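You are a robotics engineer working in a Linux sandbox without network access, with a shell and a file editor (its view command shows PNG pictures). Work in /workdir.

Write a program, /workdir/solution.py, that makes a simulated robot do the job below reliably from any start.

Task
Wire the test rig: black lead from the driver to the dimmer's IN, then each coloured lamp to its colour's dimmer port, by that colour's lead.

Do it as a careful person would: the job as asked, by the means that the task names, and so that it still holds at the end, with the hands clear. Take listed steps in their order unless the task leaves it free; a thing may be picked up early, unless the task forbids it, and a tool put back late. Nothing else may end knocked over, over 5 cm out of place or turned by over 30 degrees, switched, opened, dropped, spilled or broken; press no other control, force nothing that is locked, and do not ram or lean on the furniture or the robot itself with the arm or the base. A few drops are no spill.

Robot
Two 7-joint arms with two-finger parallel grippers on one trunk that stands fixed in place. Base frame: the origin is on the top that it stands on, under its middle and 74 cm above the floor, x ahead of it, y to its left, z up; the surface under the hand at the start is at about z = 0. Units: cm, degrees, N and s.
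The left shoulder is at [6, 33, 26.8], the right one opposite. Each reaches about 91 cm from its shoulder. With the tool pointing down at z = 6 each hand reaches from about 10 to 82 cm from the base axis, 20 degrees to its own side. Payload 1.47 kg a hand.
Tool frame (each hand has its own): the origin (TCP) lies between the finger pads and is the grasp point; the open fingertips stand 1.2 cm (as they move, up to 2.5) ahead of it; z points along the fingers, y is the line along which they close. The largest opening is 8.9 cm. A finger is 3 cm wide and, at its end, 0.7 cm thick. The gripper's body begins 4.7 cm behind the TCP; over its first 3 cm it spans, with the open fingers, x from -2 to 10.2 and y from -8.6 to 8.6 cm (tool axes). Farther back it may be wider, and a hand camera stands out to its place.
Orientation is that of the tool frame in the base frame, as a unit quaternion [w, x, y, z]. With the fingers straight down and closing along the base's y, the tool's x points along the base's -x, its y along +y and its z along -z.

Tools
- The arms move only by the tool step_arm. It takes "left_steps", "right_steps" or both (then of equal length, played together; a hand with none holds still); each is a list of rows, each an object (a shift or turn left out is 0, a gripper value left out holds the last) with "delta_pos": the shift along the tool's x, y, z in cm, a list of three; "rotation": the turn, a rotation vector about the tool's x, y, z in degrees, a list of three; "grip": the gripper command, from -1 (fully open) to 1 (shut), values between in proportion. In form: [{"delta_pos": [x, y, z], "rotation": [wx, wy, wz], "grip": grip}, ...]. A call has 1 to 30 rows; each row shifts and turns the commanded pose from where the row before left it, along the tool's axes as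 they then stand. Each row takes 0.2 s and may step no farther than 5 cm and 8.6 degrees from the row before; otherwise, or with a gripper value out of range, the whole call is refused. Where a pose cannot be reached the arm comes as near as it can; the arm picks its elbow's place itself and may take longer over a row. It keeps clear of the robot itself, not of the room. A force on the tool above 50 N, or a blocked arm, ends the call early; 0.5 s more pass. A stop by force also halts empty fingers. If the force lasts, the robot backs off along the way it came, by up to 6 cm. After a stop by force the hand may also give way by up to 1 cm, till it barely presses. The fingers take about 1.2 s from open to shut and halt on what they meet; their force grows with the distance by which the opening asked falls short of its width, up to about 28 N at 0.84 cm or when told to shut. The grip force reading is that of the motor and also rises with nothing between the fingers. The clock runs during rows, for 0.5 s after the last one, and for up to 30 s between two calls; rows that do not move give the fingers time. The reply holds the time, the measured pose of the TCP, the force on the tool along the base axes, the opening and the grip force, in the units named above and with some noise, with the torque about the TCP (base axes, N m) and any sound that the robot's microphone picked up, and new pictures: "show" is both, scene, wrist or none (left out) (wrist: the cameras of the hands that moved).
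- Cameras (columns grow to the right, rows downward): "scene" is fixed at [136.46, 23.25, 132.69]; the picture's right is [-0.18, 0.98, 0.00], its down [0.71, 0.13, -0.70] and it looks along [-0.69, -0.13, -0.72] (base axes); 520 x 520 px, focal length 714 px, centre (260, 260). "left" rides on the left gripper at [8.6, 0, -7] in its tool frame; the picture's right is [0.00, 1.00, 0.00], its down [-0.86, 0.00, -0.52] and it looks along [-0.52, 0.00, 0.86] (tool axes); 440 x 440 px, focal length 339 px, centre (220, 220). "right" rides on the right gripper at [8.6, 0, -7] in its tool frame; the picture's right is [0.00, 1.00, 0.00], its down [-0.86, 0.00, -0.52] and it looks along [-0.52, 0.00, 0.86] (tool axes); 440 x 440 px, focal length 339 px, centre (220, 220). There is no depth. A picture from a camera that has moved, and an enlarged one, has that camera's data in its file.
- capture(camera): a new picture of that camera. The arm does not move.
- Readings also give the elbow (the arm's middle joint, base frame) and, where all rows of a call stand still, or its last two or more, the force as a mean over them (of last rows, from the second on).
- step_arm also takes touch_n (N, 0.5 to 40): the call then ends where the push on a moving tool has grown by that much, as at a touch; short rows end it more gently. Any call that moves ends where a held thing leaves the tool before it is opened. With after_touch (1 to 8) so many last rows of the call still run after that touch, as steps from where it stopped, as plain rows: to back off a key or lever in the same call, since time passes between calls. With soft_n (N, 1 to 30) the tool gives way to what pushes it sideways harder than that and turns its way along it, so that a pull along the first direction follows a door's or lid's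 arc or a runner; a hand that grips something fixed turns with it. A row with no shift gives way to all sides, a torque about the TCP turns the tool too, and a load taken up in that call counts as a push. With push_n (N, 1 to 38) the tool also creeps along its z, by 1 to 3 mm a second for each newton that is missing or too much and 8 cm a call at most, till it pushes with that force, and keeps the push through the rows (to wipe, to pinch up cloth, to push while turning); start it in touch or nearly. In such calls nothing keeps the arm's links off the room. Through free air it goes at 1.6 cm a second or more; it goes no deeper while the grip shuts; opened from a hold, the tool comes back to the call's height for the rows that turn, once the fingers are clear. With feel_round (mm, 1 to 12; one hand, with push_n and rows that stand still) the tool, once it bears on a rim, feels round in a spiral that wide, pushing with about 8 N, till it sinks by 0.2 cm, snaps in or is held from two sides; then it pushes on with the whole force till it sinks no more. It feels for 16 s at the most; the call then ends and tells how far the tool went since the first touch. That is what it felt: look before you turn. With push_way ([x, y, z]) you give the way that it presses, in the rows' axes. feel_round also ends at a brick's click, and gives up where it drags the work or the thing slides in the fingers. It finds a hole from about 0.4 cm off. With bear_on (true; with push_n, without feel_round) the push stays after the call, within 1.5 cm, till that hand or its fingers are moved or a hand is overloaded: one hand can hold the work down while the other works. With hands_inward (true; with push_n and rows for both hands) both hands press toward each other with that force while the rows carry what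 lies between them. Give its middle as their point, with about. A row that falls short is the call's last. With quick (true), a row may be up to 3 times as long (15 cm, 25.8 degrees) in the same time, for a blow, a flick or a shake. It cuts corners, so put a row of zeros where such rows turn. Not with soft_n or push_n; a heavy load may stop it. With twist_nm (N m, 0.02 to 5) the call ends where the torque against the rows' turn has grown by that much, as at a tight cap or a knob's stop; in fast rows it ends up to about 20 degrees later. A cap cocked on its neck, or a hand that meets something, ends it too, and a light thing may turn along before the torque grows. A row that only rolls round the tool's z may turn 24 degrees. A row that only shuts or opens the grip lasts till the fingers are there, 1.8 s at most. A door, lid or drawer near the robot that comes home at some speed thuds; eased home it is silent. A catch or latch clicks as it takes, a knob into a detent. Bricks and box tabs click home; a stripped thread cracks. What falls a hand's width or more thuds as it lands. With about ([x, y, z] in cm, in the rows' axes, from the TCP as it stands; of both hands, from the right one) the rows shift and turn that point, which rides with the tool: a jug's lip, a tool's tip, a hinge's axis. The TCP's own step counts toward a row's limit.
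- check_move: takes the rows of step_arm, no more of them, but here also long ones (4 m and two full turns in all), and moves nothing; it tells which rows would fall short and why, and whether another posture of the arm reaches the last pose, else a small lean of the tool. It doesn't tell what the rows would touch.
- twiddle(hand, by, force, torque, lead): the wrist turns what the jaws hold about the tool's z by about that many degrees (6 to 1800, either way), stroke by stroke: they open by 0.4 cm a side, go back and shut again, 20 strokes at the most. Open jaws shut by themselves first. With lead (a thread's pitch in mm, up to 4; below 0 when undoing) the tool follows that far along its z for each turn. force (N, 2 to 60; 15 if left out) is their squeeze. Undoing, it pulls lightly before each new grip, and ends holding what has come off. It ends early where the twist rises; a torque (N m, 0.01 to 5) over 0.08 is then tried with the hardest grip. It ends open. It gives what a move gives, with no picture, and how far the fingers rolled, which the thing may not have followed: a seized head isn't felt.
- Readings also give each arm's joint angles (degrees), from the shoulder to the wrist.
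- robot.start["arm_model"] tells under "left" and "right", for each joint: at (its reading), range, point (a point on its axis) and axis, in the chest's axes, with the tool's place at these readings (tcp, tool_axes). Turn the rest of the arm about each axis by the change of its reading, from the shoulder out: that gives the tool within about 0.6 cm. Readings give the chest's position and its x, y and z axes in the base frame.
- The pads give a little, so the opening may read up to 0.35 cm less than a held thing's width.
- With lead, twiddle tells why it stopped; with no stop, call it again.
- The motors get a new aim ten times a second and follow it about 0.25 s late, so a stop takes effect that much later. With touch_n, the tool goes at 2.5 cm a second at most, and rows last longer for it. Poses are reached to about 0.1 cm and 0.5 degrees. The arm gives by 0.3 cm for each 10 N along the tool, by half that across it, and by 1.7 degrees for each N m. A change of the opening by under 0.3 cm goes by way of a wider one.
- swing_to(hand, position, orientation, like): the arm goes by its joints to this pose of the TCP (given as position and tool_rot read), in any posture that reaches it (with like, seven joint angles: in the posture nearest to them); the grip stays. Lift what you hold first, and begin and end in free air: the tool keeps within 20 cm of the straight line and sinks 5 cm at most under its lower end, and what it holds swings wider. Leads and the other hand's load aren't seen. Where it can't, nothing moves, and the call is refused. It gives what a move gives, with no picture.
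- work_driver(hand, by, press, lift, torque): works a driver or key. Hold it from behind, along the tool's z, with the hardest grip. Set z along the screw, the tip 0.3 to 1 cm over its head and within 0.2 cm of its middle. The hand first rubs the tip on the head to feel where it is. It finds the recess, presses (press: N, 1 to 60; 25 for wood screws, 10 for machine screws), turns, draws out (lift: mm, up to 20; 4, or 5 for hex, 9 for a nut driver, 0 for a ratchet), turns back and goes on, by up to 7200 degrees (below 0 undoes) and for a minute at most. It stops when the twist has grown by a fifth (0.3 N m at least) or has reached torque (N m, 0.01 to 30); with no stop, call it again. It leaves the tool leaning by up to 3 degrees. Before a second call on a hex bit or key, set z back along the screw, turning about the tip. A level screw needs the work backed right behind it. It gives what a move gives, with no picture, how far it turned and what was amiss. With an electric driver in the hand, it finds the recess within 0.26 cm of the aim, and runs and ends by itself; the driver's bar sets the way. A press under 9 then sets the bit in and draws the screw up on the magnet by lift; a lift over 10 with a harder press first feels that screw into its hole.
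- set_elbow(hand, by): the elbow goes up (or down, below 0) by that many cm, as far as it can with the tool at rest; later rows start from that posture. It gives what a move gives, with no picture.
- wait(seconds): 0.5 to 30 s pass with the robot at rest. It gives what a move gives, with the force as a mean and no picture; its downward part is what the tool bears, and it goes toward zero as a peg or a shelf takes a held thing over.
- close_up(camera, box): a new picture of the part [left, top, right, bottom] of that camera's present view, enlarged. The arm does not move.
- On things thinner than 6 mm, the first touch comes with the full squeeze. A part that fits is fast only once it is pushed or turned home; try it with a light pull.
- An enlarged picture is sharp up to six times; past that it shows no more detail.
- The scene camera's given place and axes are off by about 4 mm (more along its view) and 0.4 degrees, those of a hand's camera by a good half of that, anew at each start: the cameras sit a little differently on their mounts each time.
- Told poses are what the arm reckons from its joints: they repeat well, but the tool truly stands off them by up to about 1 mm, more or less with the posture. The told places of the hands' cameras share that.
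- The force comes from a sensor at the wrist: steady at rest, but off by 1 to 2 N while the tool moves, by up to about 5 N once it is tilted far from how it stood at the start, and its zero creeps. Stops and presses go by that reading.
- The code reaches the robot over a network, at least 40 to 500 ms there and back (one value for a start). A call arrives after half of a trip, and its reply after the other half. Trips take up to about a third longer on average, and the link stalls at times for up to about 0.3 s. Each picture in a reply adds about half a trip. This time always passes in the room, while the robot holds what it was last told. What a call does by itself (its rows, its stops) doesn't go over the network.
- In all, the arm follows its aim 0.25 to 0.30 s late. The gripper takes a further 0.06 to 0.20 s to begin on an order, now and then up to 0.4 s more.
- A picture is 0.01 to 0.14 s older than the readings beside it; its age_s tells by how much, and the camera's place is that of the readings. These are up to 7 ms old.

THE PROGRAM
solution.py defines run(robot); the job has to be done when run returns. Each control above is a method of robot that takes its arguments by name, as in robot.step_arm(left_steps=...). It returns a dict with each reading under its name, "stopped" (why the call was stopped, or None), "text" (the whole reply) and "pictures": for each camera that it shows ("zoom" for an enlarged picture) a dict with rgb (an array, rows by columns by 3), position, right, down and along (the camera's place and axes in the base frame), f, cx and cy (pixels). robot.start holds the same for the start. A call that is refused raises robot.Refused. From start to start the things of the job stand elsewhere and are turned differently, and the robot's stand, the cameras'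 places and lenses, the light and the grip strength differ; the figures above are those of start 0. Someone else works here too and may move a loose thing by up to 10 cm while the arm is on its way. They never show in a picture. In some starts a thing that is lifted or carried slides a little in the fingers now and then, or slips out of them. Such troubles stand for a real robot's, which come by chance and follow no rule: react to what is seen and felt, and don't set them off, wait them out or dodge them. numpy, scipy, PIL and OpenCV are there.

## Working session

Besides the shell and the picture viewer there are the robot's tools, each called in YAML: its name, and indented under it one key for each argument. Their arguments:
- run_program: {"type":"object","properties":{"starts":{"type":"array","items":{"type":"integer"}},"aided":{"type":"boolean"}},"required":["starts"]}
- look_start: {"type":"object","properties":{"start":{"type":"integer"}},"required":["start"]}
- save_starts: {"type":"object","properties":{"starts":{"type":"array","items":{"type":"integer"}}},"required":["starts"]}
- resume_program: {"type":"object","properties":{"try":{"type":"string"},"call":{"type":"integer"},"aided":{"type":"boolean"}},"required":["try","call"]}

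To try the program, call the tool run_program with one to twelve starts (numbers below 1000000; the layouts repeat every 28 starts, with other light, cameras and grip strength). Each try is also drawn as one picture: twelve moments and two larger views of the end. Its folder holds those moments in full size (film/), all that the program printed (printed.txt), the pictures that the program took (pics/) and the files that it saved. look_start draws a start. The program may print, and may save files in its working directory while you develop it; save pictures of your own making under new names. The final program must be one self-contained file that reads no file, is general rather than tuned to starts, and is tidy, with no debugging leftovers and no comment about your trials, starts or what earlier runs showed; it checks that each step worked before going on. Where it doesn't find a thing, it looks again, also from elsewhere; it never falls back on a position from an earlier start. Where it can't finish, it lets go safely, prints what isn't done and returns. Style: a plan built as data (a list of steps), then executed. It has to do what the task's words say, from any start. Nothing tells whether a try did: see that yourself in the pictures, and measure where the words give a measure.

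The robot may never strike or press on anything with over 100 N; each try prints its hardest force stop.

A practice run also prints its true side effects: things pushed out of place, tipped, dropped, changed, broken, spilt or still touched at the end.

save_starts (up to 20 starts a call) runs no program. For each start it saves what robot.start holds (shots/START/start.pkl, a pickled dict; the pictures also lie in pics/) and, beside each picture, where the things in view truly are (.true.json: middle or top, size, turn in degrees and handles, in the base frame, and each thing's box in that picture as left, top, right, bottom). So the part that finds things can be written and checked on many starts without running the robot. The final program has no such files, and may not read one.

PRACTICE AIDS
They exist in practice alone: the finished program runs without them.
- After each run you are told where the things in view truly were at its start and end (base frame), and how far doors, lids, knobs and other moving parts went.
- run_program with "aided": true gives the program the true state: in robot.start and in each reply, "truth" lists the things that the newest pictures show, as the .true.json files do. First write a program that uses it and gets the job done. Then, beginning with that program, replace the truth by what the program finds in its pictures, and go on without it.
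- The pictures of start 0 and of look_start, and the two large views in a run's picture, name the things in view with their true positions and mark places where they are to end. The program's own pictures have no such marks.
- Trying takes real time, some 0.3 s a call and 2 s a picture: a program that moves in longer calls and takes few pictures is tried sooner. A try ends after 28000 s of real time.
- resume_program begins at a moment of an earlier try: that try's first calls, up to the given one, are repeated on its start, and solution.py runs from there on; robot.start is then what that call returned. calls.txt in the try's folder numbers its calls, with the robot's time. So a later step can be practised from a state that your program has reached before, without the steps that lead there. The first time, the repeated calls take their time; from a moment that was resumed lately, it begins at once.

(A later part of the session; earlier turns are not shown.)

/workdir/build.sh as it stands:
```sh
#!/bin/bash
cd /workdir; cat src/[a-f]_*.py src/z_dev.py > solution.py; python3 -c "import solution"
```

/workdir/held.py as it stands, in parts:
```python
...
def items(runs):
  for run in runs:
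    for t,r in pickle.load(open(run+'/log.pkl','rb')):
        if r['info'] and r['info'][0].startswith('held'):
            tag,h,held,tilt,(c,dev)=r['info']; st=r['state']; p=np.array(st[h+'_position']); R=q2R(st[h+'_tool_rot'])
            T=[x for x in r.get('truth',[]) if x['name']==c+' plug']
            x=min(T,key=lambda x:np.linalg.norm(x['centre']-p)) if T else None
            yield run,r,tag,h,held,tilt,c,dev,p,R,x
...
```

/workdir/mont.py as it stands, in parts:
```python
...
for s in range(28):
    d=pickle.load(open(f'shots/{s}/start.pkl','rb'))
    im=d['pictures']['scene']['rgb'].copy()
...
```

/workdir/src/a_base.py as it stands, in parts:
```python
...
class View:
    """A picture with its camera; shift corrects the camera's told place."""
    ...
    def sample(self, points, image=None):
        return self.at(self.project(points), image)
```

```bash
cd /workdir && cat src/f_job.py src/z_dev.py; cat lm.py held.py
```

```text
# ---------------------------------------------------------------- arms

SIDE = {"left": 1.0, "right": -1.0}
OTHER = {"left": "right", "right": "left"}
LOOKOUT = {"left": Pose(np.array([43.0, 25.0, 32.0]), 0.0), "right": Pose(np.array([43.0, -16.0, 32.0]), 0.0)}
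ELBOW_UP = [0, -30, 0, 120, 0, 80, 0]


class Setback(Exception):
    """A step did not work out and has to be taken up again."""


class Arms:
    """Moves the hands through poses given in the base frame."""

    def __init__(self, robot):
        self.robot = robot
        self.state = robot.start
        self.camera_shift = {hand: np.zeros(3) for hand in SIDE}
        self.shoulder = {hand: np.array(robot.start["arm_model"][hand]["point"][0]) + robot.start["chest position"]
                         for hand in SIDE}

    def bearing(self, hand, position):
        return yaw_of(position - self.shoulder[hand])

    def span(self, hand, position):
        return np.linalg.norm((position - self.shoulder[hand])[:2])

    def wrist_yaw(self, hand, position, yaw):
        """The same yaw, counted so that it lies within the wrist's range."""
        bearing = self.bearing(hand, position)
        return bearing + wrap(yaw - bearing)

    def pose(self, hand):
        w, x, y, z = self.state[hand + "_tool_rot"]
        upright = Rotation.from_quat([x, y, z, w]) * Rotation.from_euler("x", 180, degrees=True)
        yaw, roll, tilt = upright.as_euler("ZXY", degrees=True)
        position = np.array(self.state[hand + "_position"], float)
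        return Pose(position, self.wrist_yaw(hand, position, yaw), tilt, roll)

    def opening(self, hand):
        return self.state[hand + "_gripper_width"]

    def force(self, hand):
        return np.array(self.state[hand + "_force"], float)

    def step(self, rows, **options):
        self.state = self.robot.step_arm(**{hand + "_steps": r for hand, r in rows.items()}, **options)
        return self.state

    def rows(self, hand, waypoints, pace):
        rows, here = [], self.pose(hand)
        for goal in waypoints:
            start = np.array([*here.position, here.yaw, here.tilt, here.roll])
            change = np.array([*goal.position, goal.yaw, goal.tilt, goal.roll]) - start
            count = int(max(np.linalg.norm(change[:3]) / pace, np.linalg.norm(change[3:]) / 7.0)) + 1
            for i in range(1, count + 1):
                values = start + change * i / count
                there = Pose(values[:3], *values[3:])
                rows.append({"delta_pos": (here.axes.T @ (there.position - here.position)).tolist(),
                             "rotation": Rotation.from_matrix(here.axes.T @ there.axes).as_rotvec(degrees=True).tolist()})
                here = there
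        return rows

    def move(self, paths, pace=4.5, opening=None, **options):
        """Takes each hand through its waypoints; tells whether all arrived."""
        rows = {hand: self.rows(hand, waypoints, pace) for hand, waypoints in paths.items()}
        count = max(map(len, rows.values()))
        for hand in rows:
            rows[hand] += [{}] * (count - len(rows[hand]))
            if opening is not None:
                rows[hand][0]["grip"] = 1 - 2 * opening / FULL_OPENING
        for first in range(0, count, 30):
            if self.step({hand: r[first:first + 30] for hand, r in rows.items()}, **options)["stopped"]:
                break
        return all(self.is_at(hand, waypoints[-1]) for hand, waypoints in paths.items())

    def is_at(self, hand, goal):
        pose = self.pose(hand)
        angle = np.degrees(Rotation.from_matrix(pose.axes.T @ goal.axes).magnitude())
        return np.linalg.norm(pose.position - goal.position) < 0.5 and angle < 3

    def go(self, hand, *waypoints, **options):
        if not (self.move({hand: waypoints}, **options)
                or not self.state["stopped"] and self.move({hand: waypoints[-1:]}, **options)):
            raise Setback(f"the {hand} hand did not arrive ({self.state['stopped'] or 'out of reach'})")

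    def nudge(self, hand, shift):
        self.step({hand: [{"delta_pos": (self.pose(hand).axes.T @ shift).tolist()}]})

    def grip(self, hand, opening):
        self.step({hand: [{"grip": 1 - 2 * opening / FULL_OPENING}]})
        return self.opening(hand)

    def reaches(self, hand, *waypoints):
        rows = self.rows(hand, waypoints, 4.5)
        return len(rows) > 30 or "short" not in self.robot.check_move(**{hand + "_steps": rows})["text"]

    def swing(self, hand, pose):
        x, y, z, w = Rotation.from_matrix(pose.axes).as_quat().tolist()
        self.state = self.robot.swing_to(hand=hand, position=pose.position.tolist(), orientation=[w, x, y, z], like=ELBOW_UP)

    def picture(self, hand, box=None):
        if box is None:
            return self.robot.capture(camera=hand)["pictures"][hand]
        return self.robot.close_up(camera=hand, box=[int(b) for b in box])["pictures"]["zoom"]

    def view_of(self, hand, picture):
        tool = np.array([picture["right"], picture["down"], picture["along"]]).T @ CAMERA_AXES
        return View(picture, tool @ self.camera_shift[hand])

    def look(self, hand, box=None):
        return self.view_of(hand, self.picture(hand, box))


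# ---------------------------------------------------------------- the job

@dataclass(frozen=True)
class Step:
    """Put a plug of the colour's lead into that colour's socket on the device."""
    colour: str
    device: str

    @property
    def socket(self):
        return self.colour, self.device


PLAN = [
    Step("black", "driver"), Step("black", "dimmer"),
    Step("yellow", "lamp"), Step("yellow", "dimmer"),
    Step("red", "lamp"), Step("red", "dimmer"),
    Step("blue", "lamp"), Step("blue", "dimmer"),
]
HOVER_HEIGHT = 13.0
CARRY_HEIGHT = 8.5


def partner(step):
    return next(other for other in PLAN if other.colour == step.colour and other != step)


def name_sockets(candidates):
    """The best candidate for each socket; of the two black ones, the dimmer's is next to its coloured ports."""
    sockets, black = {}, []
    for _, name, place in sorted(candidates, key=lambda c: -c[0]):
        if name[0] != "black":
            sockets.setdefault(name, place)
        elif all(np.linalg.norm(place - other) > 3 for other in black):
            black.append(place)
    ports = [place for name, place in sockets.items() if name[1] == "dimmer"]
    if ports and len(black) >= 2:
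        black = sorted(black[:2], key=lambda place: min(np.linalg.norm(place - port) for port in ports))
        sockets["black", "dimmer"], sockets["black", "driver"] = black
    return sockets


def face_normal(sockets, about):
    places = np.array(list(sockets.values())) * [1, 1, 0]
    normal = np.cross(UP, np.linalg.svd(places - places.mean(0))[2][0])
    return normal * np.sign(normal @ about)


class Job:
    def __init__(self, robot):
        self.robot = robot
        self.arms = Arms(robot)
        self.rig = None
        self.filled = set()
        self.tops = []

    # -- the rig

    def find_rig(self):
        arms = self.arms
        for hand in SIDE:
            arms.swing(hand, LOOKOUT[hand])
        pictures, sockets = [], {}
        for shift in ((0, 0, 0), (-3, 10, -8), (-3, -10, -8), (10, 0, 0), (5, 15, 0), (5, -20, 0)):
            if pictures:
                arms.move({hand: [LOOKOUT[hand].moved(shift)] for hand in SIDE})
            pictures += [(hand, arms.picture(hand)) for hand in SIDE]
            sockets = name_sockets([c for _, p in pictures for c in spot_sockets(View(p), heading(0))])
            if len(sockets) == len(PLAN):
                break
        else:
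            raise Setback("the rig's sockets were not all found")
        normal = face_normal(sockets, heading(0))
        names = sorted(sockets, key=lambda name: sockets[name][1])
        near = {}
        for pair in zip(names[4:], names[:4]):
            arms.move({hand: [Pose(sockets[name] + 10 * normal + 6 * UP, yaw_of(normal), 25.0)]
                       for hand, name in zip(SIDE, pair)})
            for hand, name in zip(SIDE, pair):
                near[name] = (hand, arms.picture(hand))
        pictures += near.values()
        for hand in SIDE:
            shift = camera_shift([p for h, p in pictures if h == hand], arms.opening(hand))
            if shift is not None:
                arms.camera_shift[hand] = shift
        for name in names:
            view = arms.view_of(*near[name])
            spotted = [c for c in spot_sockets(view, normal) if np.linalg.norm(c[2] - sockets[name]) < 2]
            place = max(spotted, key=lambda c: c[0])[2] if spotted else sockets[name]
            rim = plate_rim(view, place, normal)
            if rim is not None:
                def misfit(shift):
                    centre = place + [*shift, 0]
                    return np.linalg.norm(view.on_plane(rim, centre, normal) - centre, axis=1) - SOCKET_RADIUS
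                place = place + [*least_squares(misfit, [0.0, 0.0]).x, 0]
            sockets[name] = place
            LOG("socket", name, place, rim is not None)
        self.rig = Rig(sockets, face_normal(sockets, normal))

    # -- finding a plug

    def retreat(self, hand, goal):
        """Waypoints that bring the empty hand up first and then to the goal."""
        pose = self.arms.pose(hand)
        return [pose.moved(max(0.0, HOVER_HEIGHT - pose.position[2]) * UP), goal]

    def survey(self, colour, wanted):
        """The colour's loose plugs, from as many places as it takes to see the wanted number."""
        plugs, self.tops = [], []
        for shift in ((0, 0, 0), (-6, 12, -6), (-6, -14, -6), (6, 0, -8)):
            self.arms.move({hand: self.retreat(hand, LOOKOUT[hand].moved(shift)) for hand in SIDE})
            tops = [TopView(self.arms.look(hand), self.rig, self.filled) for hand in SIDE]
            self.tops += tops
            for plug in sorted((p for top in tops for p in top.plugs(colour)), key=lambda p: -p.score):
                if all(np.linalg.norm(plug.middle - other.middle) > 2 for other in plugs):
                    plugs.append(plug)
            if sum(plug.score > 0.58 for plug in plugs) >= wanted:
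                break
        LOG("survey", plugs)
        return sorted(plugs, key=lambda p: -p.score)[:wanted]

    def choose_plug(self, step):
        other_end = partner(step).socket
        plugs = self.survey(step.colour, 1 if other_end in self.filled else 2)
        if not plugs:
            raise Setback(f"no loose {step.colour} plug is in sight")
        way = self.rig.sockets[step.socket] - self.rig.sockets[other_end]
        return max(plugs, key=lambda plug: plug.middle @ way)

    def choose_hand(self, *places):
        return min(SIDE, key=lambda hand: max(self.arms.span(hand, place) for place in places))

    def hover(self, hand, plug, height=HOVER_HEIGHT, ahead=1.5):
        position = plug.middle * [1, 1, 0] + ahead * heading(plug.yaw) + height * UP
        position = position + max(0.0, 4 - self.rig.local(position)[0]) * self.rig.normal
        bearing = self.arms.bearing(hand, position)
        return Pose(position, bearing + np.clip(wrap(plug.yaw + 180 - bearing), -160, 160))

    def approach(self, hand, plug, socket):
        """Brings the hand over the plug, the other hand out of the way, and finds the plug again from there."""
        other = OTHER[hand]
        room = max(SIDE[other] * place[1] for place in (plug.middle, socket)) + 30
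        aside = np.clip(room - SIDE[other] * LOOKOUT[other].position[1], 0, 18)
        parked = LOOKOUT[other].moved([0, SIDE[other] * aside, 0])
        for _ in range(3):
            self.arms.move({hand: [self.hover(hand, plug)], other: [parked]}, opening=2.9)
            top = TopView(self.arms.look(hand), self.rig, self.filled)
            found = top.plugs(plug.colour)
            LOG("close", found)
            if not found:
                break
            before, plug = plug, max(found, key=lambda p: p.score - 0.02 * np.linalg.norm(p.middle - plug.middle))
            if np.linalg.norm(plug.middle - before.middle) < 2.5 and abs(wrap(plug.yaw - before.yaw)) < 25:
                return top, plug
        raise Setback(f"the {plug.colour} plug is no longer where it was seen")

    # -- taking hold

    def take(self, hand, grasps):
        """Shuts the hand in the first grasp that the arm reaches; gives the opening that is left."""
        arms = self.arms
        for grasp in grasps[:8]:
            pose = grasp.pose
            pose.yaw = arms.wrist_yaw(hand, pose.position, pose.yaw)
            above, near = (pose.moved(-back * pose.axes[:, 2]) for back in (7.5, 1.8))
            if arms.reaches(hand, above, pose):
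                break
        else:
            return None
        LOG("grasp", grasp)
        arms.go(hand, above, near, pace=2.5, opening=grasp.opening)
        arms.move({hand: [pose]}, pace=0.5, touch_n=6)
        short = arms.pose(hand).position[2] - pose.position[2]
        LOG("down", short, arms.state["stopped"], arms.force(hand))
        return arms.grip(hand, 0.0) if short < 0.45 else None

    def let_go(self, hand):
        arms = self.arms
        arms.grip(hand, min(arms.opening(hand) + 1.0, FULL_OPENING) if arms.state[hand + "_finger_force"] > 5
                  else arms.opening(hand))
        pose = arms.pose(hand)
        arms.move({hand: [pose.moved(-max(0.0, HOVER_HEIGHT - 2 - pose.position[2]) * pose.axes[:, 2])]}, pace=2.5)

    def clear_shift(self, step, plug, grip):
        """The shift of the grip point that leaves the plug in the open."""
        anchor = self.rig.sockets[partner(step).socket] if partner(step).socket in self.filled else None
        area = box_corners(np.arange(-3.0, 3.1, 0.25), np.arange(-2.75, 2.8, 0.25), (0,))
        clutter = [(top, sum(top.clutter()) * (cv2.dilate(top.masks[plug.colour], disk(3)) < 0.5)) for top in self.tops]
        grip = np.array([*grip[:2], plug.middle[2]])
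        length = np.linalg.norm(grip - plug.middle)
        options = []
        for yaw in range(0, 360, 20):
            for distance in (4, 6, 8, 11, 14):
                shift = distance * heading(yaw)
                middle, way = plug.middle + shift, plug.yaw
                if length > 6:
                    if shift @ (grip - plug.middle) < 0:
                        continue
                    middle = plug.middle
                    for point in np.linspace(grip, grip + shift, 12):
                        middle = point + length * unit(middle - point)
                    way = yaw_of(middle - grip - shift)
                points = area @ turn("z", way).T + middle
                if np.max([top.value(top.table & top.seen, points) for top in self.tops], 0).mean() < 0.98:
                    continue
                cost = 0.1 * distance + 60 * np.max([top.value(image, points) for top, image in clutter], 0).mean()
                cost += sum(max(0.0, 9 - self.rig.local(p)[0]) + max(0.0, self.rig.local(p)[0] - 21) for p in (middle, grip + shift))
                cost += 0.3 * max(0.0, 4 + shift @ heading(plug.yaw))
                if anchor is not None:
                    cost += 2 * max(0.0, np.linalg.norm(grip + shift - anchor) - max(np.linalg.norm(grip - anchor), 25 - length))
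                options.append((cost, shift))
        if not options:
            raise Setback("there is no clear place on the table")
        return min(options, key=lambda option: option[0])[1]

    def free_plug(self, hand, step, plug):
        """Draws a plug that the fingers cannot get at into the open, by its lead."""
        arms = self.arms
        arms.move({hand: [self.hover(hand, plug, 24.0, -6.0)]})
        top = TopView(arms.look(hand), self.rig, self.filled)
        plug = min(top.plugs(plug.colour) + [plug], key=lambda p: np.linalg.norm(p.middle - plug.middle) or 3)
        width = self.take(hand, lead_grasps(top, plug, self.filled))
        LOG("lead", width)
        if width is None or not 0.05 < width < 0.6:
            raise Setback(f"the {plug.colour} lead could not be taken")
        pose = arms.pose(hand)
        shift = self.clear_shift(step, plug, pose.position)
        LOG("shift", shift)
        arms.move({hand: [pose.moved(0.7 * UP), pose.moved(shift + 0.7 * UP), pose.moved(shift + 0.4 * UP)]}, pace=1.2)
        self.let_go(hand)

    def pick_up(self, step):
        """Takes the step's plug; gives the hand and the plug's middle in its tool frame."""
        arms, socket = self.arms, self.rig.sockets[step.socket]
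        plug = self.choose_plug(step)
        hand = self.choose_hand(plug.middle, socket)
        top, plug = self.approach(hand, plug, socket)
        width = self.take(hand, plug_grasps(top, plug, self.filled))
        LOG("width", hand, width)
        if width is None or abs(width - PLUG_WIDTH) > 0.2:
            self.let_go(hand)
            if width is None or width > PLUG_WIDTH:
                self.free_plug(hand, step, plug)
            raise Setback(f"the {step.colour} plug could not be taken where it lay")
        pose = arms.pose(hand)
        middle = plug.middle * [1, 1, np.cos(np.radians(pose.roll)) + abs(np.sin(np.radians(pose.roll)))]
        held = pose.axes.T @ (middle - pose.position) * [1, 0, 1]
        arms.go(hand, pose.moved(pose.axes[:, 2] * (CARRY_HEIGHT - pose.position[2]) / pose.axes[2, 2]), pace=1.5)
        return hand, held, pose.tilt

    # -- plugging in

    def plug_in(self, step):
        arms, socket, normal = self.arms, self.rig.sockets[step.socket], self.rig.normal
        hand, held, tilt = self.pick_up(step)
        TAG("held0", hand, held, tilt, step); arms.look(hand, (150, 225, 290, 365))

        def facing(gap, rise=0.0):
            pose = Pose(socket + (PIN_TIP + gap) * normal + rise * UP, yaw_of(normal), tilt)
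            return pose.moved(-pose.axes @ held)

        arms.go(hand, facing(4.5, 2.4), pace=2.0)
        TAG("held1", hand, held, tilt, step); arms.look(hand, (150, 225, 290, 365))
        if abs(arms.opening(hand) - PLUG_WIDTH) > 0.3:
            raise Setback("the plug slipped out")
        arms.go(hand, facing(1.2, 2.0), facing(0.7), pace=1.2)
        TAG("held2", hand, held, tilt, step); arms.look(hand, (150, 225, 290, 365))
        reply = arms.step({hand: [{}] * 10}, push_n=17, push_way=(arms.pose(hand).axes.T @ -normal).tolist(), feel_round=5)
        left = (arms.pose(hand).position - facing(-1.0).position)
        LOG("push", left, reply.get("heard"), reply["stopped"], [v for k, v in reply.items() if "since" in k])
        before = arms.force(hand)
        arms.nudge(hand, 0.22 * normal)
        pull = (before - arms.force(hand)) @ normal
        arms.nudge(hand, -0.22 * normal)
        LOG("pull", pull)
        if pull < 2 or left @ normal > 0.5:
            arms.move({hand: [arms.pose(hand).moved(2 * normal), facing(8.0, -3.0)]}, pace=1.0)
            raise Setback("the plug did not go home")
        self.let_go(hand)
        self.filled.add(step.socket)

    def carry_out(self, step):
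        for _ in range(6):
            try:
                LOG("STEP", step)
                self.plug_in(step)
                return
            except Setback as setback:
                print(f"{step.colour} lead to the {step.device}: {setback}")
                LOG("SETBACK", setback)
                for hand in SIDE:
                    if self.arms.pose(hand).position[2] < HOVER_HEIGHT - 3:
                        self.let_go(hand)


def run(robot):
    job = Job(robot)
    job.find_rig()
    for step in PLAN:
        job.carry_out(step)
    job.arms.move({hand: job.retreat(hand, LOOKOUT[hand]) for hand in SIDE}, opening=FULL_OPENING)
    for hand in SIDE: job.arms.look(hand)
    print(len(job.filled))


import pickle, sys, traceback
_log, _lines, _tag, _st = [], [], [None], {"n": 0, "t": 0, "pics": 0}
np.set_printoptions(precision=2, suppress=True, legacy="1.25")
def LOG(*a):
    import re
    s = " ".join(str(x) for x in a)
    s = re.sub(r"(\.\d\d)\d+", r"\1", s).replace("array", "")
    _lines.append(f"[{_st['n']} p{_st['pics']-1} t{_st['t']:.0f}] " + s)
def TAG(*a): _tag[0] = tuple(x.socket if isinstance(x, Step) else x for x in a)
class _Proxy:
    def __init__(s, r): s._r = r; s.start = r.start; s.Refused = r.Refused; s.last = r.start
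    def __getattr__(s, name):
        def call(**kw):
            _st["n"] += 1
            rep = getattr(s._r, name)(**kw)
            if "time" in rep: _st["t"] = rep["time"]; s.last = rep
            if rep.get("heard") and rep.get("heard") != "snap": LOG("HEARD", rep["heard"])
            if rep.get("stopped") and "feel_round" not in kw: LOG("STOP", rep["stopped"][:110])
            if name == "check_move" and "short" in rep["text"]: LOG("CHECK", rep["text"][:200])
            _st["pics"] += len(rep.get("pictures", {}))
            f = sys._getframe(1); names = []
            while f: names.append(f.f_code.co_name); f = f.f_back
            who = [n for n in names if n in Job.__dict__]
            j = _st.get("job")
            _log.append((who[0] if who else "", dict(rep, call=name, kw=kw, n=_st["n"], info=_tag[0], state={k: v for k, v in s.last.items() if k not in ("pictures", "truth")},
                        shift=dict(j.arms.camera_shift), filled=set(j.filled), rig=j.rig and (dict(j.rig.sockets), j.rig.normal))))
            _tag[0] = None
            return rep
        return call
_run, _init = run, Job.__init__
def _init2(s, r): _init(s, r); _st["job"] = s
Job.__init__ = _init2
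def run(robot):
    try:
        _run(_Proxy(robot))
        j = _st["job"]; v = View(robot.capture(camera="scene")["pictures"]["scene"])
        names = sorted(j.rig.sockets, key=lambda n: j.rig.sockets[n][1])
        ims = []
        for grp in (names[:2], names[2:6], names[6:]):
            c = np.mean([j.rig.sockets[n] for n in grp], 0) + [2, 0, 0]; u = v.project(c); r = 11 * v.f / np.linalg.norm(c - v.origin)
            u = np.clip(u, r, 519 - r)
            ims.append(robot.close_up(camera="scene", box=[int(x) for x in (*(u - r), *(u + r))])["pictures"]["zoom"]["rgb"])
        cv2.imwrite("endview.png", np.hstack(ims)[:, :, ::-1])
    except Exception:
        LOG(traceback.format_exc()); raise
    finally:
        pickle.dump(_log, open("log.pkl", "wb")); open("log.txt", "w").write("\n".join(_lines) + "\n")
import pickle,sys,numpy as np,cv2
def mont(ims,out,cols=3,size=None):
    size=size or 440
    ims=[cv2.resize(i,(size,size),interpolation=cv2.INTER_AREA) for i in ims]
    while len(ims)%cols: ims.append(ims[0]*0)
    cv2.imwrite(out,np.vstack([np.hstack(ims[i:i+cols]) for i in range(0,len(ims),cols)])[:,:,::-1])
def pics(run):
    log=pickle.load(open(run+'/log.pkl','rb'))
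    return [(t,p) for t,r in log for p in r.get('pictures',{}).values()]
if __name__=='__main__':
    P=pics(sys.argv[1]); print(len(P))
    idx=eval(sys.argv[2]) if len(sys.argv)>2 else range(len(P))
    ims=[]
    for i in idx:
        im=P[i][1]['rgb'].copy(); cv2.putText(im,f'{i} {P[i][0]}',(5,20),0,0.6,(255,0,255),2); ims.append(im)
    mont(ims,'v/a.png',int(sys.argv[3]) if len(sys.argv)>3 else 3,int(sys.argv[4]) if len(sys.argv)>4 else None)
import sys,pickle,numpy as np,cv2
from lm import mont
from lib0 import q2R
def items(runs):
  for run in runs:
    for t,r in pickle.load(open(run+'/log.pkl','rb')):
        if r['info'] and r['info'][0].startswith('held'):
            tag,h,held,tilt,(c,dev)=r['info']; st=r['state']; p=np.array(st[h+'_position']); R=q2R(st[h+'_tool_rot'])
            T=[x for x in r.get('truth',[]) if x['name']==c+' plug']
            x=min(T,key=lambda x:np.linalg.norm(x['centre']-p)) if T else None
            yield run,r,tag,h,held,tilt,c,dev,p,R,x
if __name__=='__main__':
  ims=[]
  for run,r,tag,h,held,tilt,c,dev,p,R,x in items(sys.argv[1:]):
    if tag=='held0': print(f'\n{run[-8:]} {c[:3]} {dev[:3]} [{held[0]:.2f} {held[2]:.2f}]',end=' ')
    if x: m=R.T@(x['centre']-p); print(f"({m[0]:.2f} {m[1]:.2f} {m[2]:.2f} {x['tilt']-90:+d})",end=' ')
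    ims.append(r['pictures']['zoom']['rgb'])
  mont(ims[:32],'v/a.png',8,200)
```

View /workdir/start0/pics/000_scene.png

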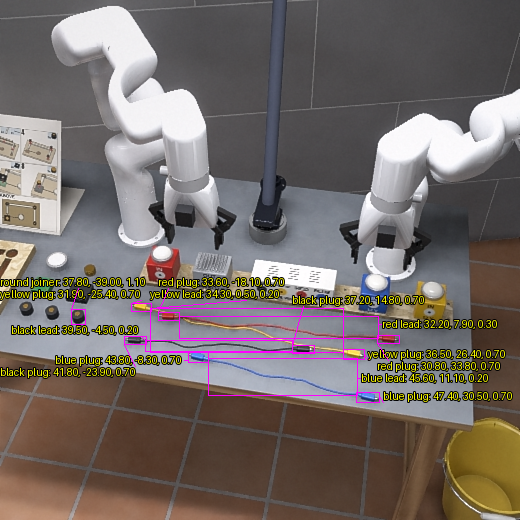

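```bash
cd /workdir && ls runs | tail -30; nproc; python3 held.py runs/008_start1 runs/008_start4; cat runs/008_start4/log.txt | cut -c1-220 | head -120
```

```text
003_start1
004_start1
005_start1
006_start1
007_start0
007_start11
007_start13
007_start15
007_start19
007_start2
007_start20
007_start22
007_start4
007_start5
007_start6
007_start7
008_start1
008_start4
009_start15
009_start4
010_start4
2

8_start1 bla dri [-0.62 2.15] (-0.72 -0.04 2.18 +0) (-0.88 -0.02 2.21 +0) (-0.86 0.03 2.20 +0) 
8_start1 bla dim [-0.69 2.12] (-0.80 -0.06 2.21 +2) (-0.82 0.06 2.16 +3) (-0.80 0.06 2.21 +3) 
8_start1 yel lam [-0.68 2.11] (-0.86 -0.04 2.09 +0) (-0.91 -0.06 2.16 +0) (-0.93 -0.04 2.15 +0) 
8_start1 yel dim [-0.66 2.41] (-0.71 -0.02 2.41 +1) (-0.75 0.03 2.36 +0) (-0.78 -0.01 2.33 +0) 
8_start1 red lam [-0.74 2.31] (-0.77 0.01 2.38 +0) (-0.81 0.05 2.42 +0) (-0.85 0.09 2.42 +0) 
8_start1 red dim [-0.71 2.15] (-0.86 -0.00 2.11 +0) (-0.86 -0.04 2.17 +2) (-0.84 0.01 2.18 +2) 
8_start1 blu lam [-0.73 2.14] (-0.97 -0.09 2.13 +1) (-0.95 0.06 2.13 +0) (-0.91 -0.03 2.17 +1) 
8_start1 blu dim [-0.63 2.09] (-0.64 -0.09 2.07 +0) (-0.79 -0.03 2.06 +0) (-0.76 -0.03 2.08 +0) 
8_start4 bla dri [-0.61 2.14] (-0.78 0.01 2.19 +0) (-0.74 0.02 2.15 +0) (-0.78 0.00 2.21 +0) 
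8_start4 bla dim [-0.61 2.46] (-0.36 0.07 2.46 +0) (-0.38 -0.02 2.44 +0) (-0.34 -0.03 2.41 +0) 
8_start4 yel lam [-0.66 2.63] (-0.53 -0.13 2.82 +0) (-0.53 -0.07 2.80 +1) (-0.58 -0.16 2.79 +1) 
8_start4 yel lam [-0.66 2.16] (-0.49 0.02 2.17 +0) (-0.51 0.02 2.18 +1) (-0.49 0.01 2.17 +0) 
8_start4 yel dim [-0.58 2.43] (-0.67 -0.01 2.46 +0) (-0.66 -0.01 2.42 +0) (-0.63 0.02 2.41 +0) 
8_start4 red lam [-0.69 2.10] (-0.81 -0.02 2.12 +0) (-0.82 0.00 2.14 +0) (-0.85 0.02 2.20 +0) 
8_start4 red dim [-0.78 2.12] (-0.58 0.05 2.09 +0) (-0.56 -0.03 2.10 +0) (-0.52 -0.02 2.05 +0) 
8_start4 blu lam [-0.59 2.10] (-0.49 0.05 2.12 +0) (-0.48 0.03 2.10 +0) (-0.46 0.01 2.10 +0) 
8_start4 blu dim [-0.51 2.10] (-0.68 0.01 2.14 +0) (-0.66 0.01 2.09 +0) (-0.66 0.03 2.12 +0) [16 p9 t22] socket ('red', 'lamp') [ 24.33 -27.36   4.2 ] True
[16 p9 t22] socket ('black', 'driver') [ 24.34 -14.86   4.2 ] True
[16 p9 t22] socket ('black', 'dimmer') [24.31 -2.05  4.2 ] True
[16 p9 t22] socket ('yellow', 'dimmer') [24.3   2.75  4.2 ] True
[16 p9 t22] socket ('red', 'dimmer') [24.21  7.63  4.2 ] True
[16 p9 t22] socket ('blue', 'dimmer') [24.2  12.43  4.2 ] True
[16 p9 t22] socket ('blue', 'lamp') [24.24 24.74  4.2 ] True
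[16 p9 t22] socket ('yellow', 'lamp') [24.18 37.73  4.2 ] True
[16 p9 t22] STEP Step(colour='black', device='driver')
[19 p11 t30] survey [Plug(colour='black', middle=([41.01, -8.45,  0.7 ]), yaw=-90.0, score=0.85), Plug(colour='black', middle=([40.93, 30.67,  0.7 ]), yaw=90.0, score=0.81)]
[21 p12 t36] close [Plug(colour='black', middle=([40.75, -8.34,  0.7 ]), yaw=-90.0, score=0.87)]
[22 p12 t36] grasp Grasp(pose=Pose(position=([40.75, -7.51,  2.75]), yaw=90.0, tilt=5.0, roll=0), opening=2.9, cost=0.0)
[24 p12 t40] down 0.00 None [-0.5  0.   0.3]
[25 p12 t41] width right 1.41
[32 p15 t53] push [-0.27 -0.1   0.21] snap stopped in row 10 (right hand): it sank and bears again, or is held from two sides; the commanded pose is now the measured one [[-0.76, 0.02, 0.15]]
[34 p15 t55] pull 7.29
[36 p15 t58] STEP Step(colour='black', device='dimmer')
[39 p17 t60] survey [Plug(colour='black', middle=([41.85, 16.03,  0.7 ]), yaw=85.5, score=0.67)]
[41 p18 t64] close [Plug(colour='black', middle=([42.14, 15.81,  0.7 ]), yaw=85.5, score=0.66)]
[42 p18 t64] grasp Grasp(pose=Pose(position=([42.08, 14.98,  3.08]), yaw=-94.5, tilt=5.0, roll=0), opening=2.9, cost=2.77)
[44 p18 t69] down 0.02 None [ 0.  -0.1  0.3]
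[45 p18 t70] width left 1.41
[52 p21 t83] push [-0.61 -0.08  0.11] snap stopped in row 10 (left hand): it sank and bears again, or is held from two sides; the commanded pose is now the measured one [[-0.73, 0.03, 0.09]]
[54 p21 t85] pull 4.59
[56 p21 t88] STEP Step(colour='yellow', device='lamp')
[59 p23 t91] survey [Plug(colour='yellow', middle=([ 27.23, -11.8 ,   0.7 ]), yaw=-91.5, score=0.88), Plug(colour='yellow', middle=([26.95, 40.09,  0.7 ]), yaw=91.5, score=0.87)]
[61 p24 t96] close [Plug(colour='yellow', middle=([27.23, 40.21,  0.7 ]), yaw=90.0, score=0.87)]
[62 p24 t96] grasp Grasp(pose=Pose(position=([28.56, 39.29,  3.43]), yaw=-90.0, tilt=5.0, roll=-26), opening=2.9, cost=3.71)
[64 p24 t101] down -0.11 None [-0.2 -0.2  0. ]
[65 p24 t103] width left 0.0
[67 p24 t106] SETBACK the yellow plug could not be taken where it lay
[69 p24 t108] STEP Step(colour='yellow', device='lamp')
[72 p26 t112] survey [Plug(colour='yellow', middle=([ 27.24, -11.83,   0.7 ]), yaw=-90.0, score=0.89), Plug(colour='yellow', middle=([27.13, 40.14,  0.7 ]), yaw=90.75, score=0.88)]
[74 p27 t117] close [Plug(colour='yellow', middle=([27.41, 40.19,  0.7 ]), yaw=90.0, score=0.87)]
[75 p27 t117] grasp Grasp(pose=Pose(position=([28.74, 39.28,  3.43]), yaw=-89.99, tilt=5.0, roll=-26), opening=2.9, cost=3.71)
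[77 p27 t122] down -0.02 None [ 0.3 -0.2 -0.1]
[78 p27 t123] STOP stopped in row 1 (left hand): the held thing left the tool; the commanded pose is now the measured one
[78 p27 t123] width left 0.0
[80 p27 t126] SETBACK the yellow plug could not be taken where it lay
[80 p27 t126] STEP Step(colour='yellow', device='lamp')
[83 p29 t130] survey [Plug(colour='yellow', middle=([27.21, 40.08,  0.7 ]), yaw=92.25, score=0.89), Plug(colour='yellow', middle=([ 27.22, -11.79,   0.7 ]), yaw=-91.5, score=0.88)]
[85 p30 t134] close [Plug(colour='yellow', middle=([27.5 , 40.21,  0.7 ]), yaw=90.75, score=0.87)]
[86 p30 t134] grasp Grasp(pose=Pose(position=([28.84, 39.31,  3.43]), yaw=-89.24, tilt=5.0, roll=-26), opening=2.9, cost=3.71)
[88 p30 t139] down 0.01 None [0.6 0.1 0.2]
[89 p30 t140] width left 0.0
[91 p30 t144] SETBACK the yellow plug could not be taken where it lay
[93 p30 t146] STEP Step(colour='yellow', device='lamp')
[96 p32 t150] survey [Plug(colour='yellow', middle=([27.24, 40.08,  0.7 ]), yaw=91.5, score=0.89), Plug(colour='yellow', middle=([ 27.22, -11.79,   0.7 ]), yaw=-91.5, score=0.88)]
[98 p33 t154] close [Plug(colour='yellow', middle=([27.51, 40.17,  0.7 ]), yaw=90.0, score=0.87)]
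[99 p33 t154] grasp Grasp(pose=Pose(position=([28.84, 39.25,  3.43]), yaw=-90.0, tilt=5.0, roll=-26), opening=2.9, cost=3.71)
[101 p33 t159] down -0.00 None [0.4 0.1 0.2]
[102 p33 t161] STOP stopped in row 1 (left hand): the held thing left the tool; the commanded pose is now the measured one
[102 p33 t161] width left 0.0
[104 p33 t164] SETBACK the yellow plug could not be taken where it lay
[104 p33 t164] STEP Step(colour='yellow', device='lamp')
[107 p35 t167] survey [Plug(colour='yellow', middle=([27.47, 40.18,  0.7 ]), yaw=91.5, score=0.89), Plug(colour='yellow', middle=([ 27.22, -11.74,   0.7 ]), yaw=-91.5, score=0.88)]
[109 p36 t172] close [Plug(colour='yellow', middle=([27.68, 40.26,  0.7 ]), yaw=90.0, score=0.88)]
[110 p36 t172] grasp Grasp(pose=Pose(position=([28.6 , 39.38,  3.23]), yaw=-89.99, tilt=5.0, roll=-20), opening=2.3, cost=3.45)
[112 p36 t176] down 0.02 None [ 0.4 -0.3  0. ]
[113 p36 t178] width left 1.52
[120 p39 t199] push [-1.06  0.07 -0.23] None stopped in row 10 (left hand): it sank and bears again, or is held from two sides; the commanded pose is now the measured one [[-1.68, 0.02, -0.38]]
[122 p39 t201] pull 0.19
[123 p39 t204] SETBACK the plug did not go home
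[125 p39 t208] STEP Step(colour='yellow', device='lamp')
[128 p41 t210] survey [Plug(colour='yellow', middle=([34.56, 38.55,  0.7 ]), yaw=156.0, score=0.90), Plug(colour='yellow', middle=([27.8 , -5.49,  0.7 ]), yaw=-102.75, score=0.88)]
[130 p42 t213] close [Plug(colour='yellow', middle=([34.59, 38.7 ,  0.7 ]), yaw=157.5, score=0.89)]
[131 p42 t213] grasp Grasp(pose=Pose(position=([35.36, 38.38,  2.75]), yaw=-22.49, tilt=5.0, roll=0), opening=2.9, cost=0.0)
[133 p42 t217] down 0.05 None [ 0.6 -0.3 -0.1]
[134 p42 t219] width left 1.41
[141 p45 t229] push [-0.42 -0.14  0.15] snap stopped in row 10 (left hand): it sank and bears again, or is held from two sides; the commanded pose is now the measured one [[-0.71, 0.05, 0.11]]
[143 p45 t231] pull 6.69
[145 p45 t233] STEP Step(colour='yellow', device='dimmer')
[148 p47 t237] survey [Plug(colour='yellow', middle=([27.77, -5.48,  0.7 ]), yaw=-102.75, score=0.88)]
[150 p48 t242] close [Plug(colour='yellow', middle=([27.56, -5.45,  0.7 ]), yaw=-101.25, score=0.79)]
[151 p48 t242] grasp Grasp(pose=Pose(position=([28.91, -5.87,  3.58]), yaw=78.75, tilt=-14.0, roll=26), opening=2.9, cost=10.04)
[153 p48 t246] down -0.02 None [-0.5 -0.9  1. ]
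[154 p48 t248] STOP stopped in row 1 (right hand): the held thing left the tool; the commanded pose is now the measured one
[154 p48 t248] width right 0.0
[156 p48 t251] SETBACK the yellow plug could not be taken where it lay
[156 p48 t251] STEP Step(colour='yellow', device='dimmer')
[159 p50 t254] survey [Plug(colour='yellow', middle=([26.98, -5.27,  0.7 ]), yaw=-108.75, score=0.83)]
[161 p51 t258] close [Plug(colour='yellow', middle=([26.55, -6.05,  0.7 ]), yaw=72.75, score=0.71)]
[163 p52 t265] close [Plug(colour='yellow', middle=([27.05, -5.44,  0.7 ]), yaw=-106.5, score=0.81)]
[165 p53 t271] close [Plug(colour='yellow', middle=([26.8 , -5.28,  0.7 ]), yaw=-107.25, score=0.66)]
[165 p53 t271] width right None
[170 p54 t275] grasp Grasp(pose=Pose(position=([30.76,  5.4 ,  2.51]), yaw=55.16, tilt=0.0, roll=0.0), opening=1.8, cost=17.95)
[172 p54 t281] STOP stopped in row 4 (right hand): the force on the tool changed by as much as was asked; the commanded pose now l
[172 p54 t281] down 0.35 stopped in row 4 (right hand): the force on the tool changed by as much as was asked; the commanded pose now lies on the row's line, as far along as the tool got [-0.4 -0.6  1.7]
[173 p54 t282] lead 0.36
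[173 p54 t282] shift [10.72  9.    0.  ]
[176 p54 t289] SETBACK the yellow plug could not be taken where it lay
[176 p54 t289] STEP Step(colour='yellow', device='dimmer')
[179 p56 t292] survey [Plug(colour='yellow', middle=([34.13,  6.3 ,  0.7 ]), yaw=-132.75, score=0.83)]
[181 p57 t295] close [Plug(colour='yellow', middle=([33.97,  5.84,  0.7 ]), yaw=-132.0, score=0.82)]
[182 p57 t295] grasp Grasp(pose=Pose(position=([34.52,  6.46,  3.08]), yaw=47.99, tilt=5.0, roll=0), opening=2.9, cost=2.63)
[184 p57 t299] down 0.01 None [ 0.6  0.1 -0.1]
[185 p57 t301] width left 1.41
[192 p60 t312] push [-0.32 -0.1   0.21] snap stopped in row 10 (left hand): it sank and bears again, or is held from two sides; the commanded pose is now the measured one [[-0.7, 0.0, 0.12]]
[194 p60 t314] pull 4.40
[196 p60 t316] STEP Step(colour='red', device='lamp')
[199 p62 t319] survey [Plug(colour='red', middle=([31.01, 28.88,  0.7 ]), yaw=96.0, score=0.85), Plug(colour='red', middle=([ 31.53, -22.18,   0.7 ]), yaw=-97.5, score=0.85)]
[201 p63 t323] close [Plug(colour='red', middle=([ 31.32, -22.18,   0.7 ]), yaw=-96.0, score=0.83)]
[202 p63 t323] grasp Grasp(pose=Pose(position=([ 31.4 , -21.35,   2.75]), yaw=84.0, tilt=5.0, roll=0), opening=2.9, cost=0.0)
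[204 p63 t327] down -0.03 None [-0.4 -0.3  0.2]
[205 p63 t329] width right 1.41
[212 p66 t340] push [-0.25 -0.07  0.21] snap stopped in row 10 (right hand): it sank and bears again, or is held from two sides; the commanded pose is now the measured one [[-0.79, -0.02, 0.16]]
[214 p66 t342] pull 6.19
[216 p66 t345] STEP Step(colour='red', device='dimmer')
[219 p68 t348] survey [Plug(colour='red', middle=([32.55, 17.53,  0.7 ]), yaw=102.75, score=0.84)]
[221 p69 t352] close [Plug(colour='red', middle=([32.81, 17.36,  0.7 ]), yaw=99.75, score=0.84)]
[222 p69 t352] grasp Grasp(pose=Pose(position=([32.96, 16.54,  2.75]), yaw=-80.24, tilt=5.0, roll=0), opening=2.9, cost=0.0)
[224 p69 t356] down -0.00 None [ 0.5  0.1 -0.2]
[225 p69 t358] width left 1.41
[232 p72 t370] push [-0.44 -0.21  0.14] snap stopped in row 10 (left hand): it sank and bears again, or is held from two sides; the commanded pose is now the measured one [[-0.73, 0.0, 0.1]]
[234 p72 t371] pull 6.00
[236 p72 t374] STEP Step(colour='blue', device='lamp')
[239 p74 t376] survey [Plug(colour='blue', middle=([43.32, 37.14,  0.7 ]), yaw=95.25, score=0.86), Plug(colour='blue', middle=([42.9 , -1.66,  0.7 ]), yaw=-91.5, score=0.83)]
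[241 p75 t381] close [Plug(colour='blue', middle=([43.68, 37.19,  0.7 ]), yaw=94.5, score=0.85)]
[242 p75 t381] grasp Grasp(pose=Pose(position=([43.75, 36.36,  2.75]), yaw=-85.50, tilt=5.0, roll=0), opening=2.9, cost=0.0)
[244 p75 t385] down -0.01 None [ 0.9 -0.1  0.1]
```

```bash
cd /workdir && ./build.sh && cat > ortho.py <<'E'
import pickle,sys,numpy as np,cv2
import solution as S
out=[]
for s in map(int,sys.argv[1:]):
    st=pickle.load(open(f'shots/{s}/start.pkl','rb'))
    v=S.View(st['pictures']['scene'])
    X,Y=np.meshgrid(np.arange(20,52,0.125),np.arange(-42,50,0.125),indexing='ij')
    P=np.stack([X,Y,0*X+0.3],-1)
    im=np.uint8(v.sample(P)).copy()
    cv2.line(im,(0,int((30.3-20)*8)),(im.shape[1],int((30.3-20)*8)),(0,255,0),1)
    cv2.putText(im,str(s),(5,240),0,0.8,(255,0,255),2); out.append(im)
if len(out)%2: out.append(out[0]*0)
cv2.imwrite('v/a.png',np.vstack([np.hstack(out[i:i+2]) for i in range(0,len(out),2)])[:,:,::-1])
E
python3 ortho.py 2 4 6 8 14 15 16 17 19 20 22 24
```

```text
(no output)
```

View /workdir/v/a.png

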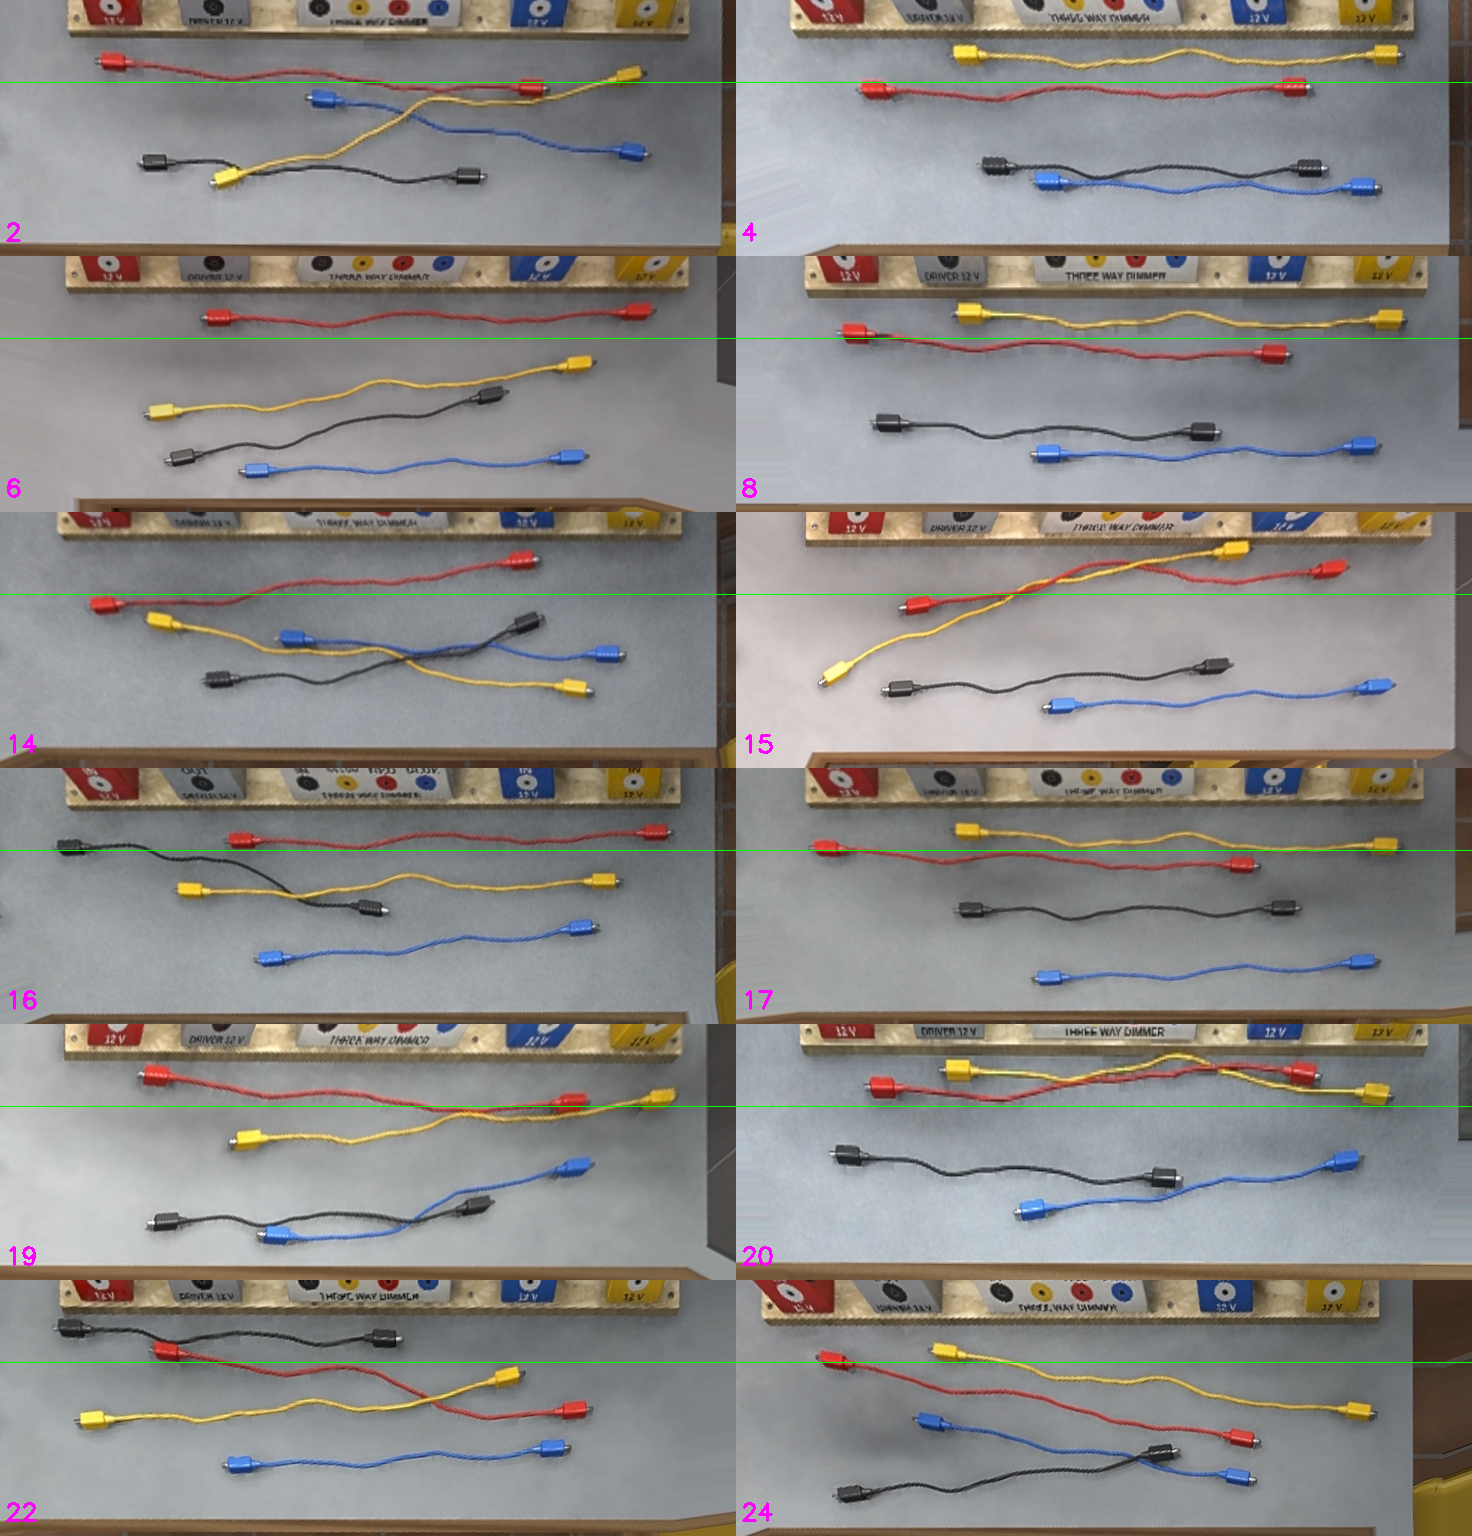

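```bash
cd /workdir && cat > face.py <<'E'
import pickle,sys,numpy as np,cv2
import solution as S
log=pickle.load(open('runs/008_start4/log.pkl','rb'))
sh=log[-1][1]['shift']; socks,n=log[-1][1]['rig']
print({k:v.round(2) for k,v in socks.items()})
out=[]
k=0
for t,r in log[:20]:
    for h,p in r.get('pictures',{}).items():
        if k<2:
            tool=np.array([p['right'],p['down'],p['along']]).T@S.CAMERA_AXES
            v=S.View(p,tool@sh[h])
            y0=5 if h=='left' else -36
            Z,Y=np.meshgrid(np.arange(12,-2,-1/32),np.arange(y0,y0+41,1/32),indexing='ij')
            im=np.uint8(v.sample(np.stack([0*Y+24.1,Y,Z],-1))).copy()
            for y in range(y0,y0+41):
                cv2.line(im,((y-y0)*32,215),((y-y0)*32,225),(255,0,255),1)
                if y%2==0: cv2.putText(im,str(y),((y-y0)*32-10,210),0,0.4,(255,0,255),1)
            for z in range(0,12): cv2.putText(im,'-'+str(z),(0,(12-z)*32+4),0,0.4,(255,0,255),1)
            out.append(im)
        k+=1
cv2.imwrite('v/a.png',np.vstack(out)[:,:,::-1])
E
python3 face.py
```

```text
{('red', 'lamp'): array([ 24.33, -27.36,   4.2 ]), ('red', 'dimmer'): array([24.21,  7.63,  4.2 ]), ('blue', 'lamp'): array([24.24, 24.74,  4.2 ]), ('blue', 'dimmer'): array([24.2 , 12.43,  4.2 ]), ('yellow', 'dimmer'): array([24.3 ,  2.75,  4.2 ]), ('yellow', 'lamp'): array([24.18, 37.73,  4.2 ]), ('black', 'dimmer'): array([24.31, -2.05,  4.2 ]), ('black', 'driver'): array([ 24.34, -14.86,   4.2 ])}
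```

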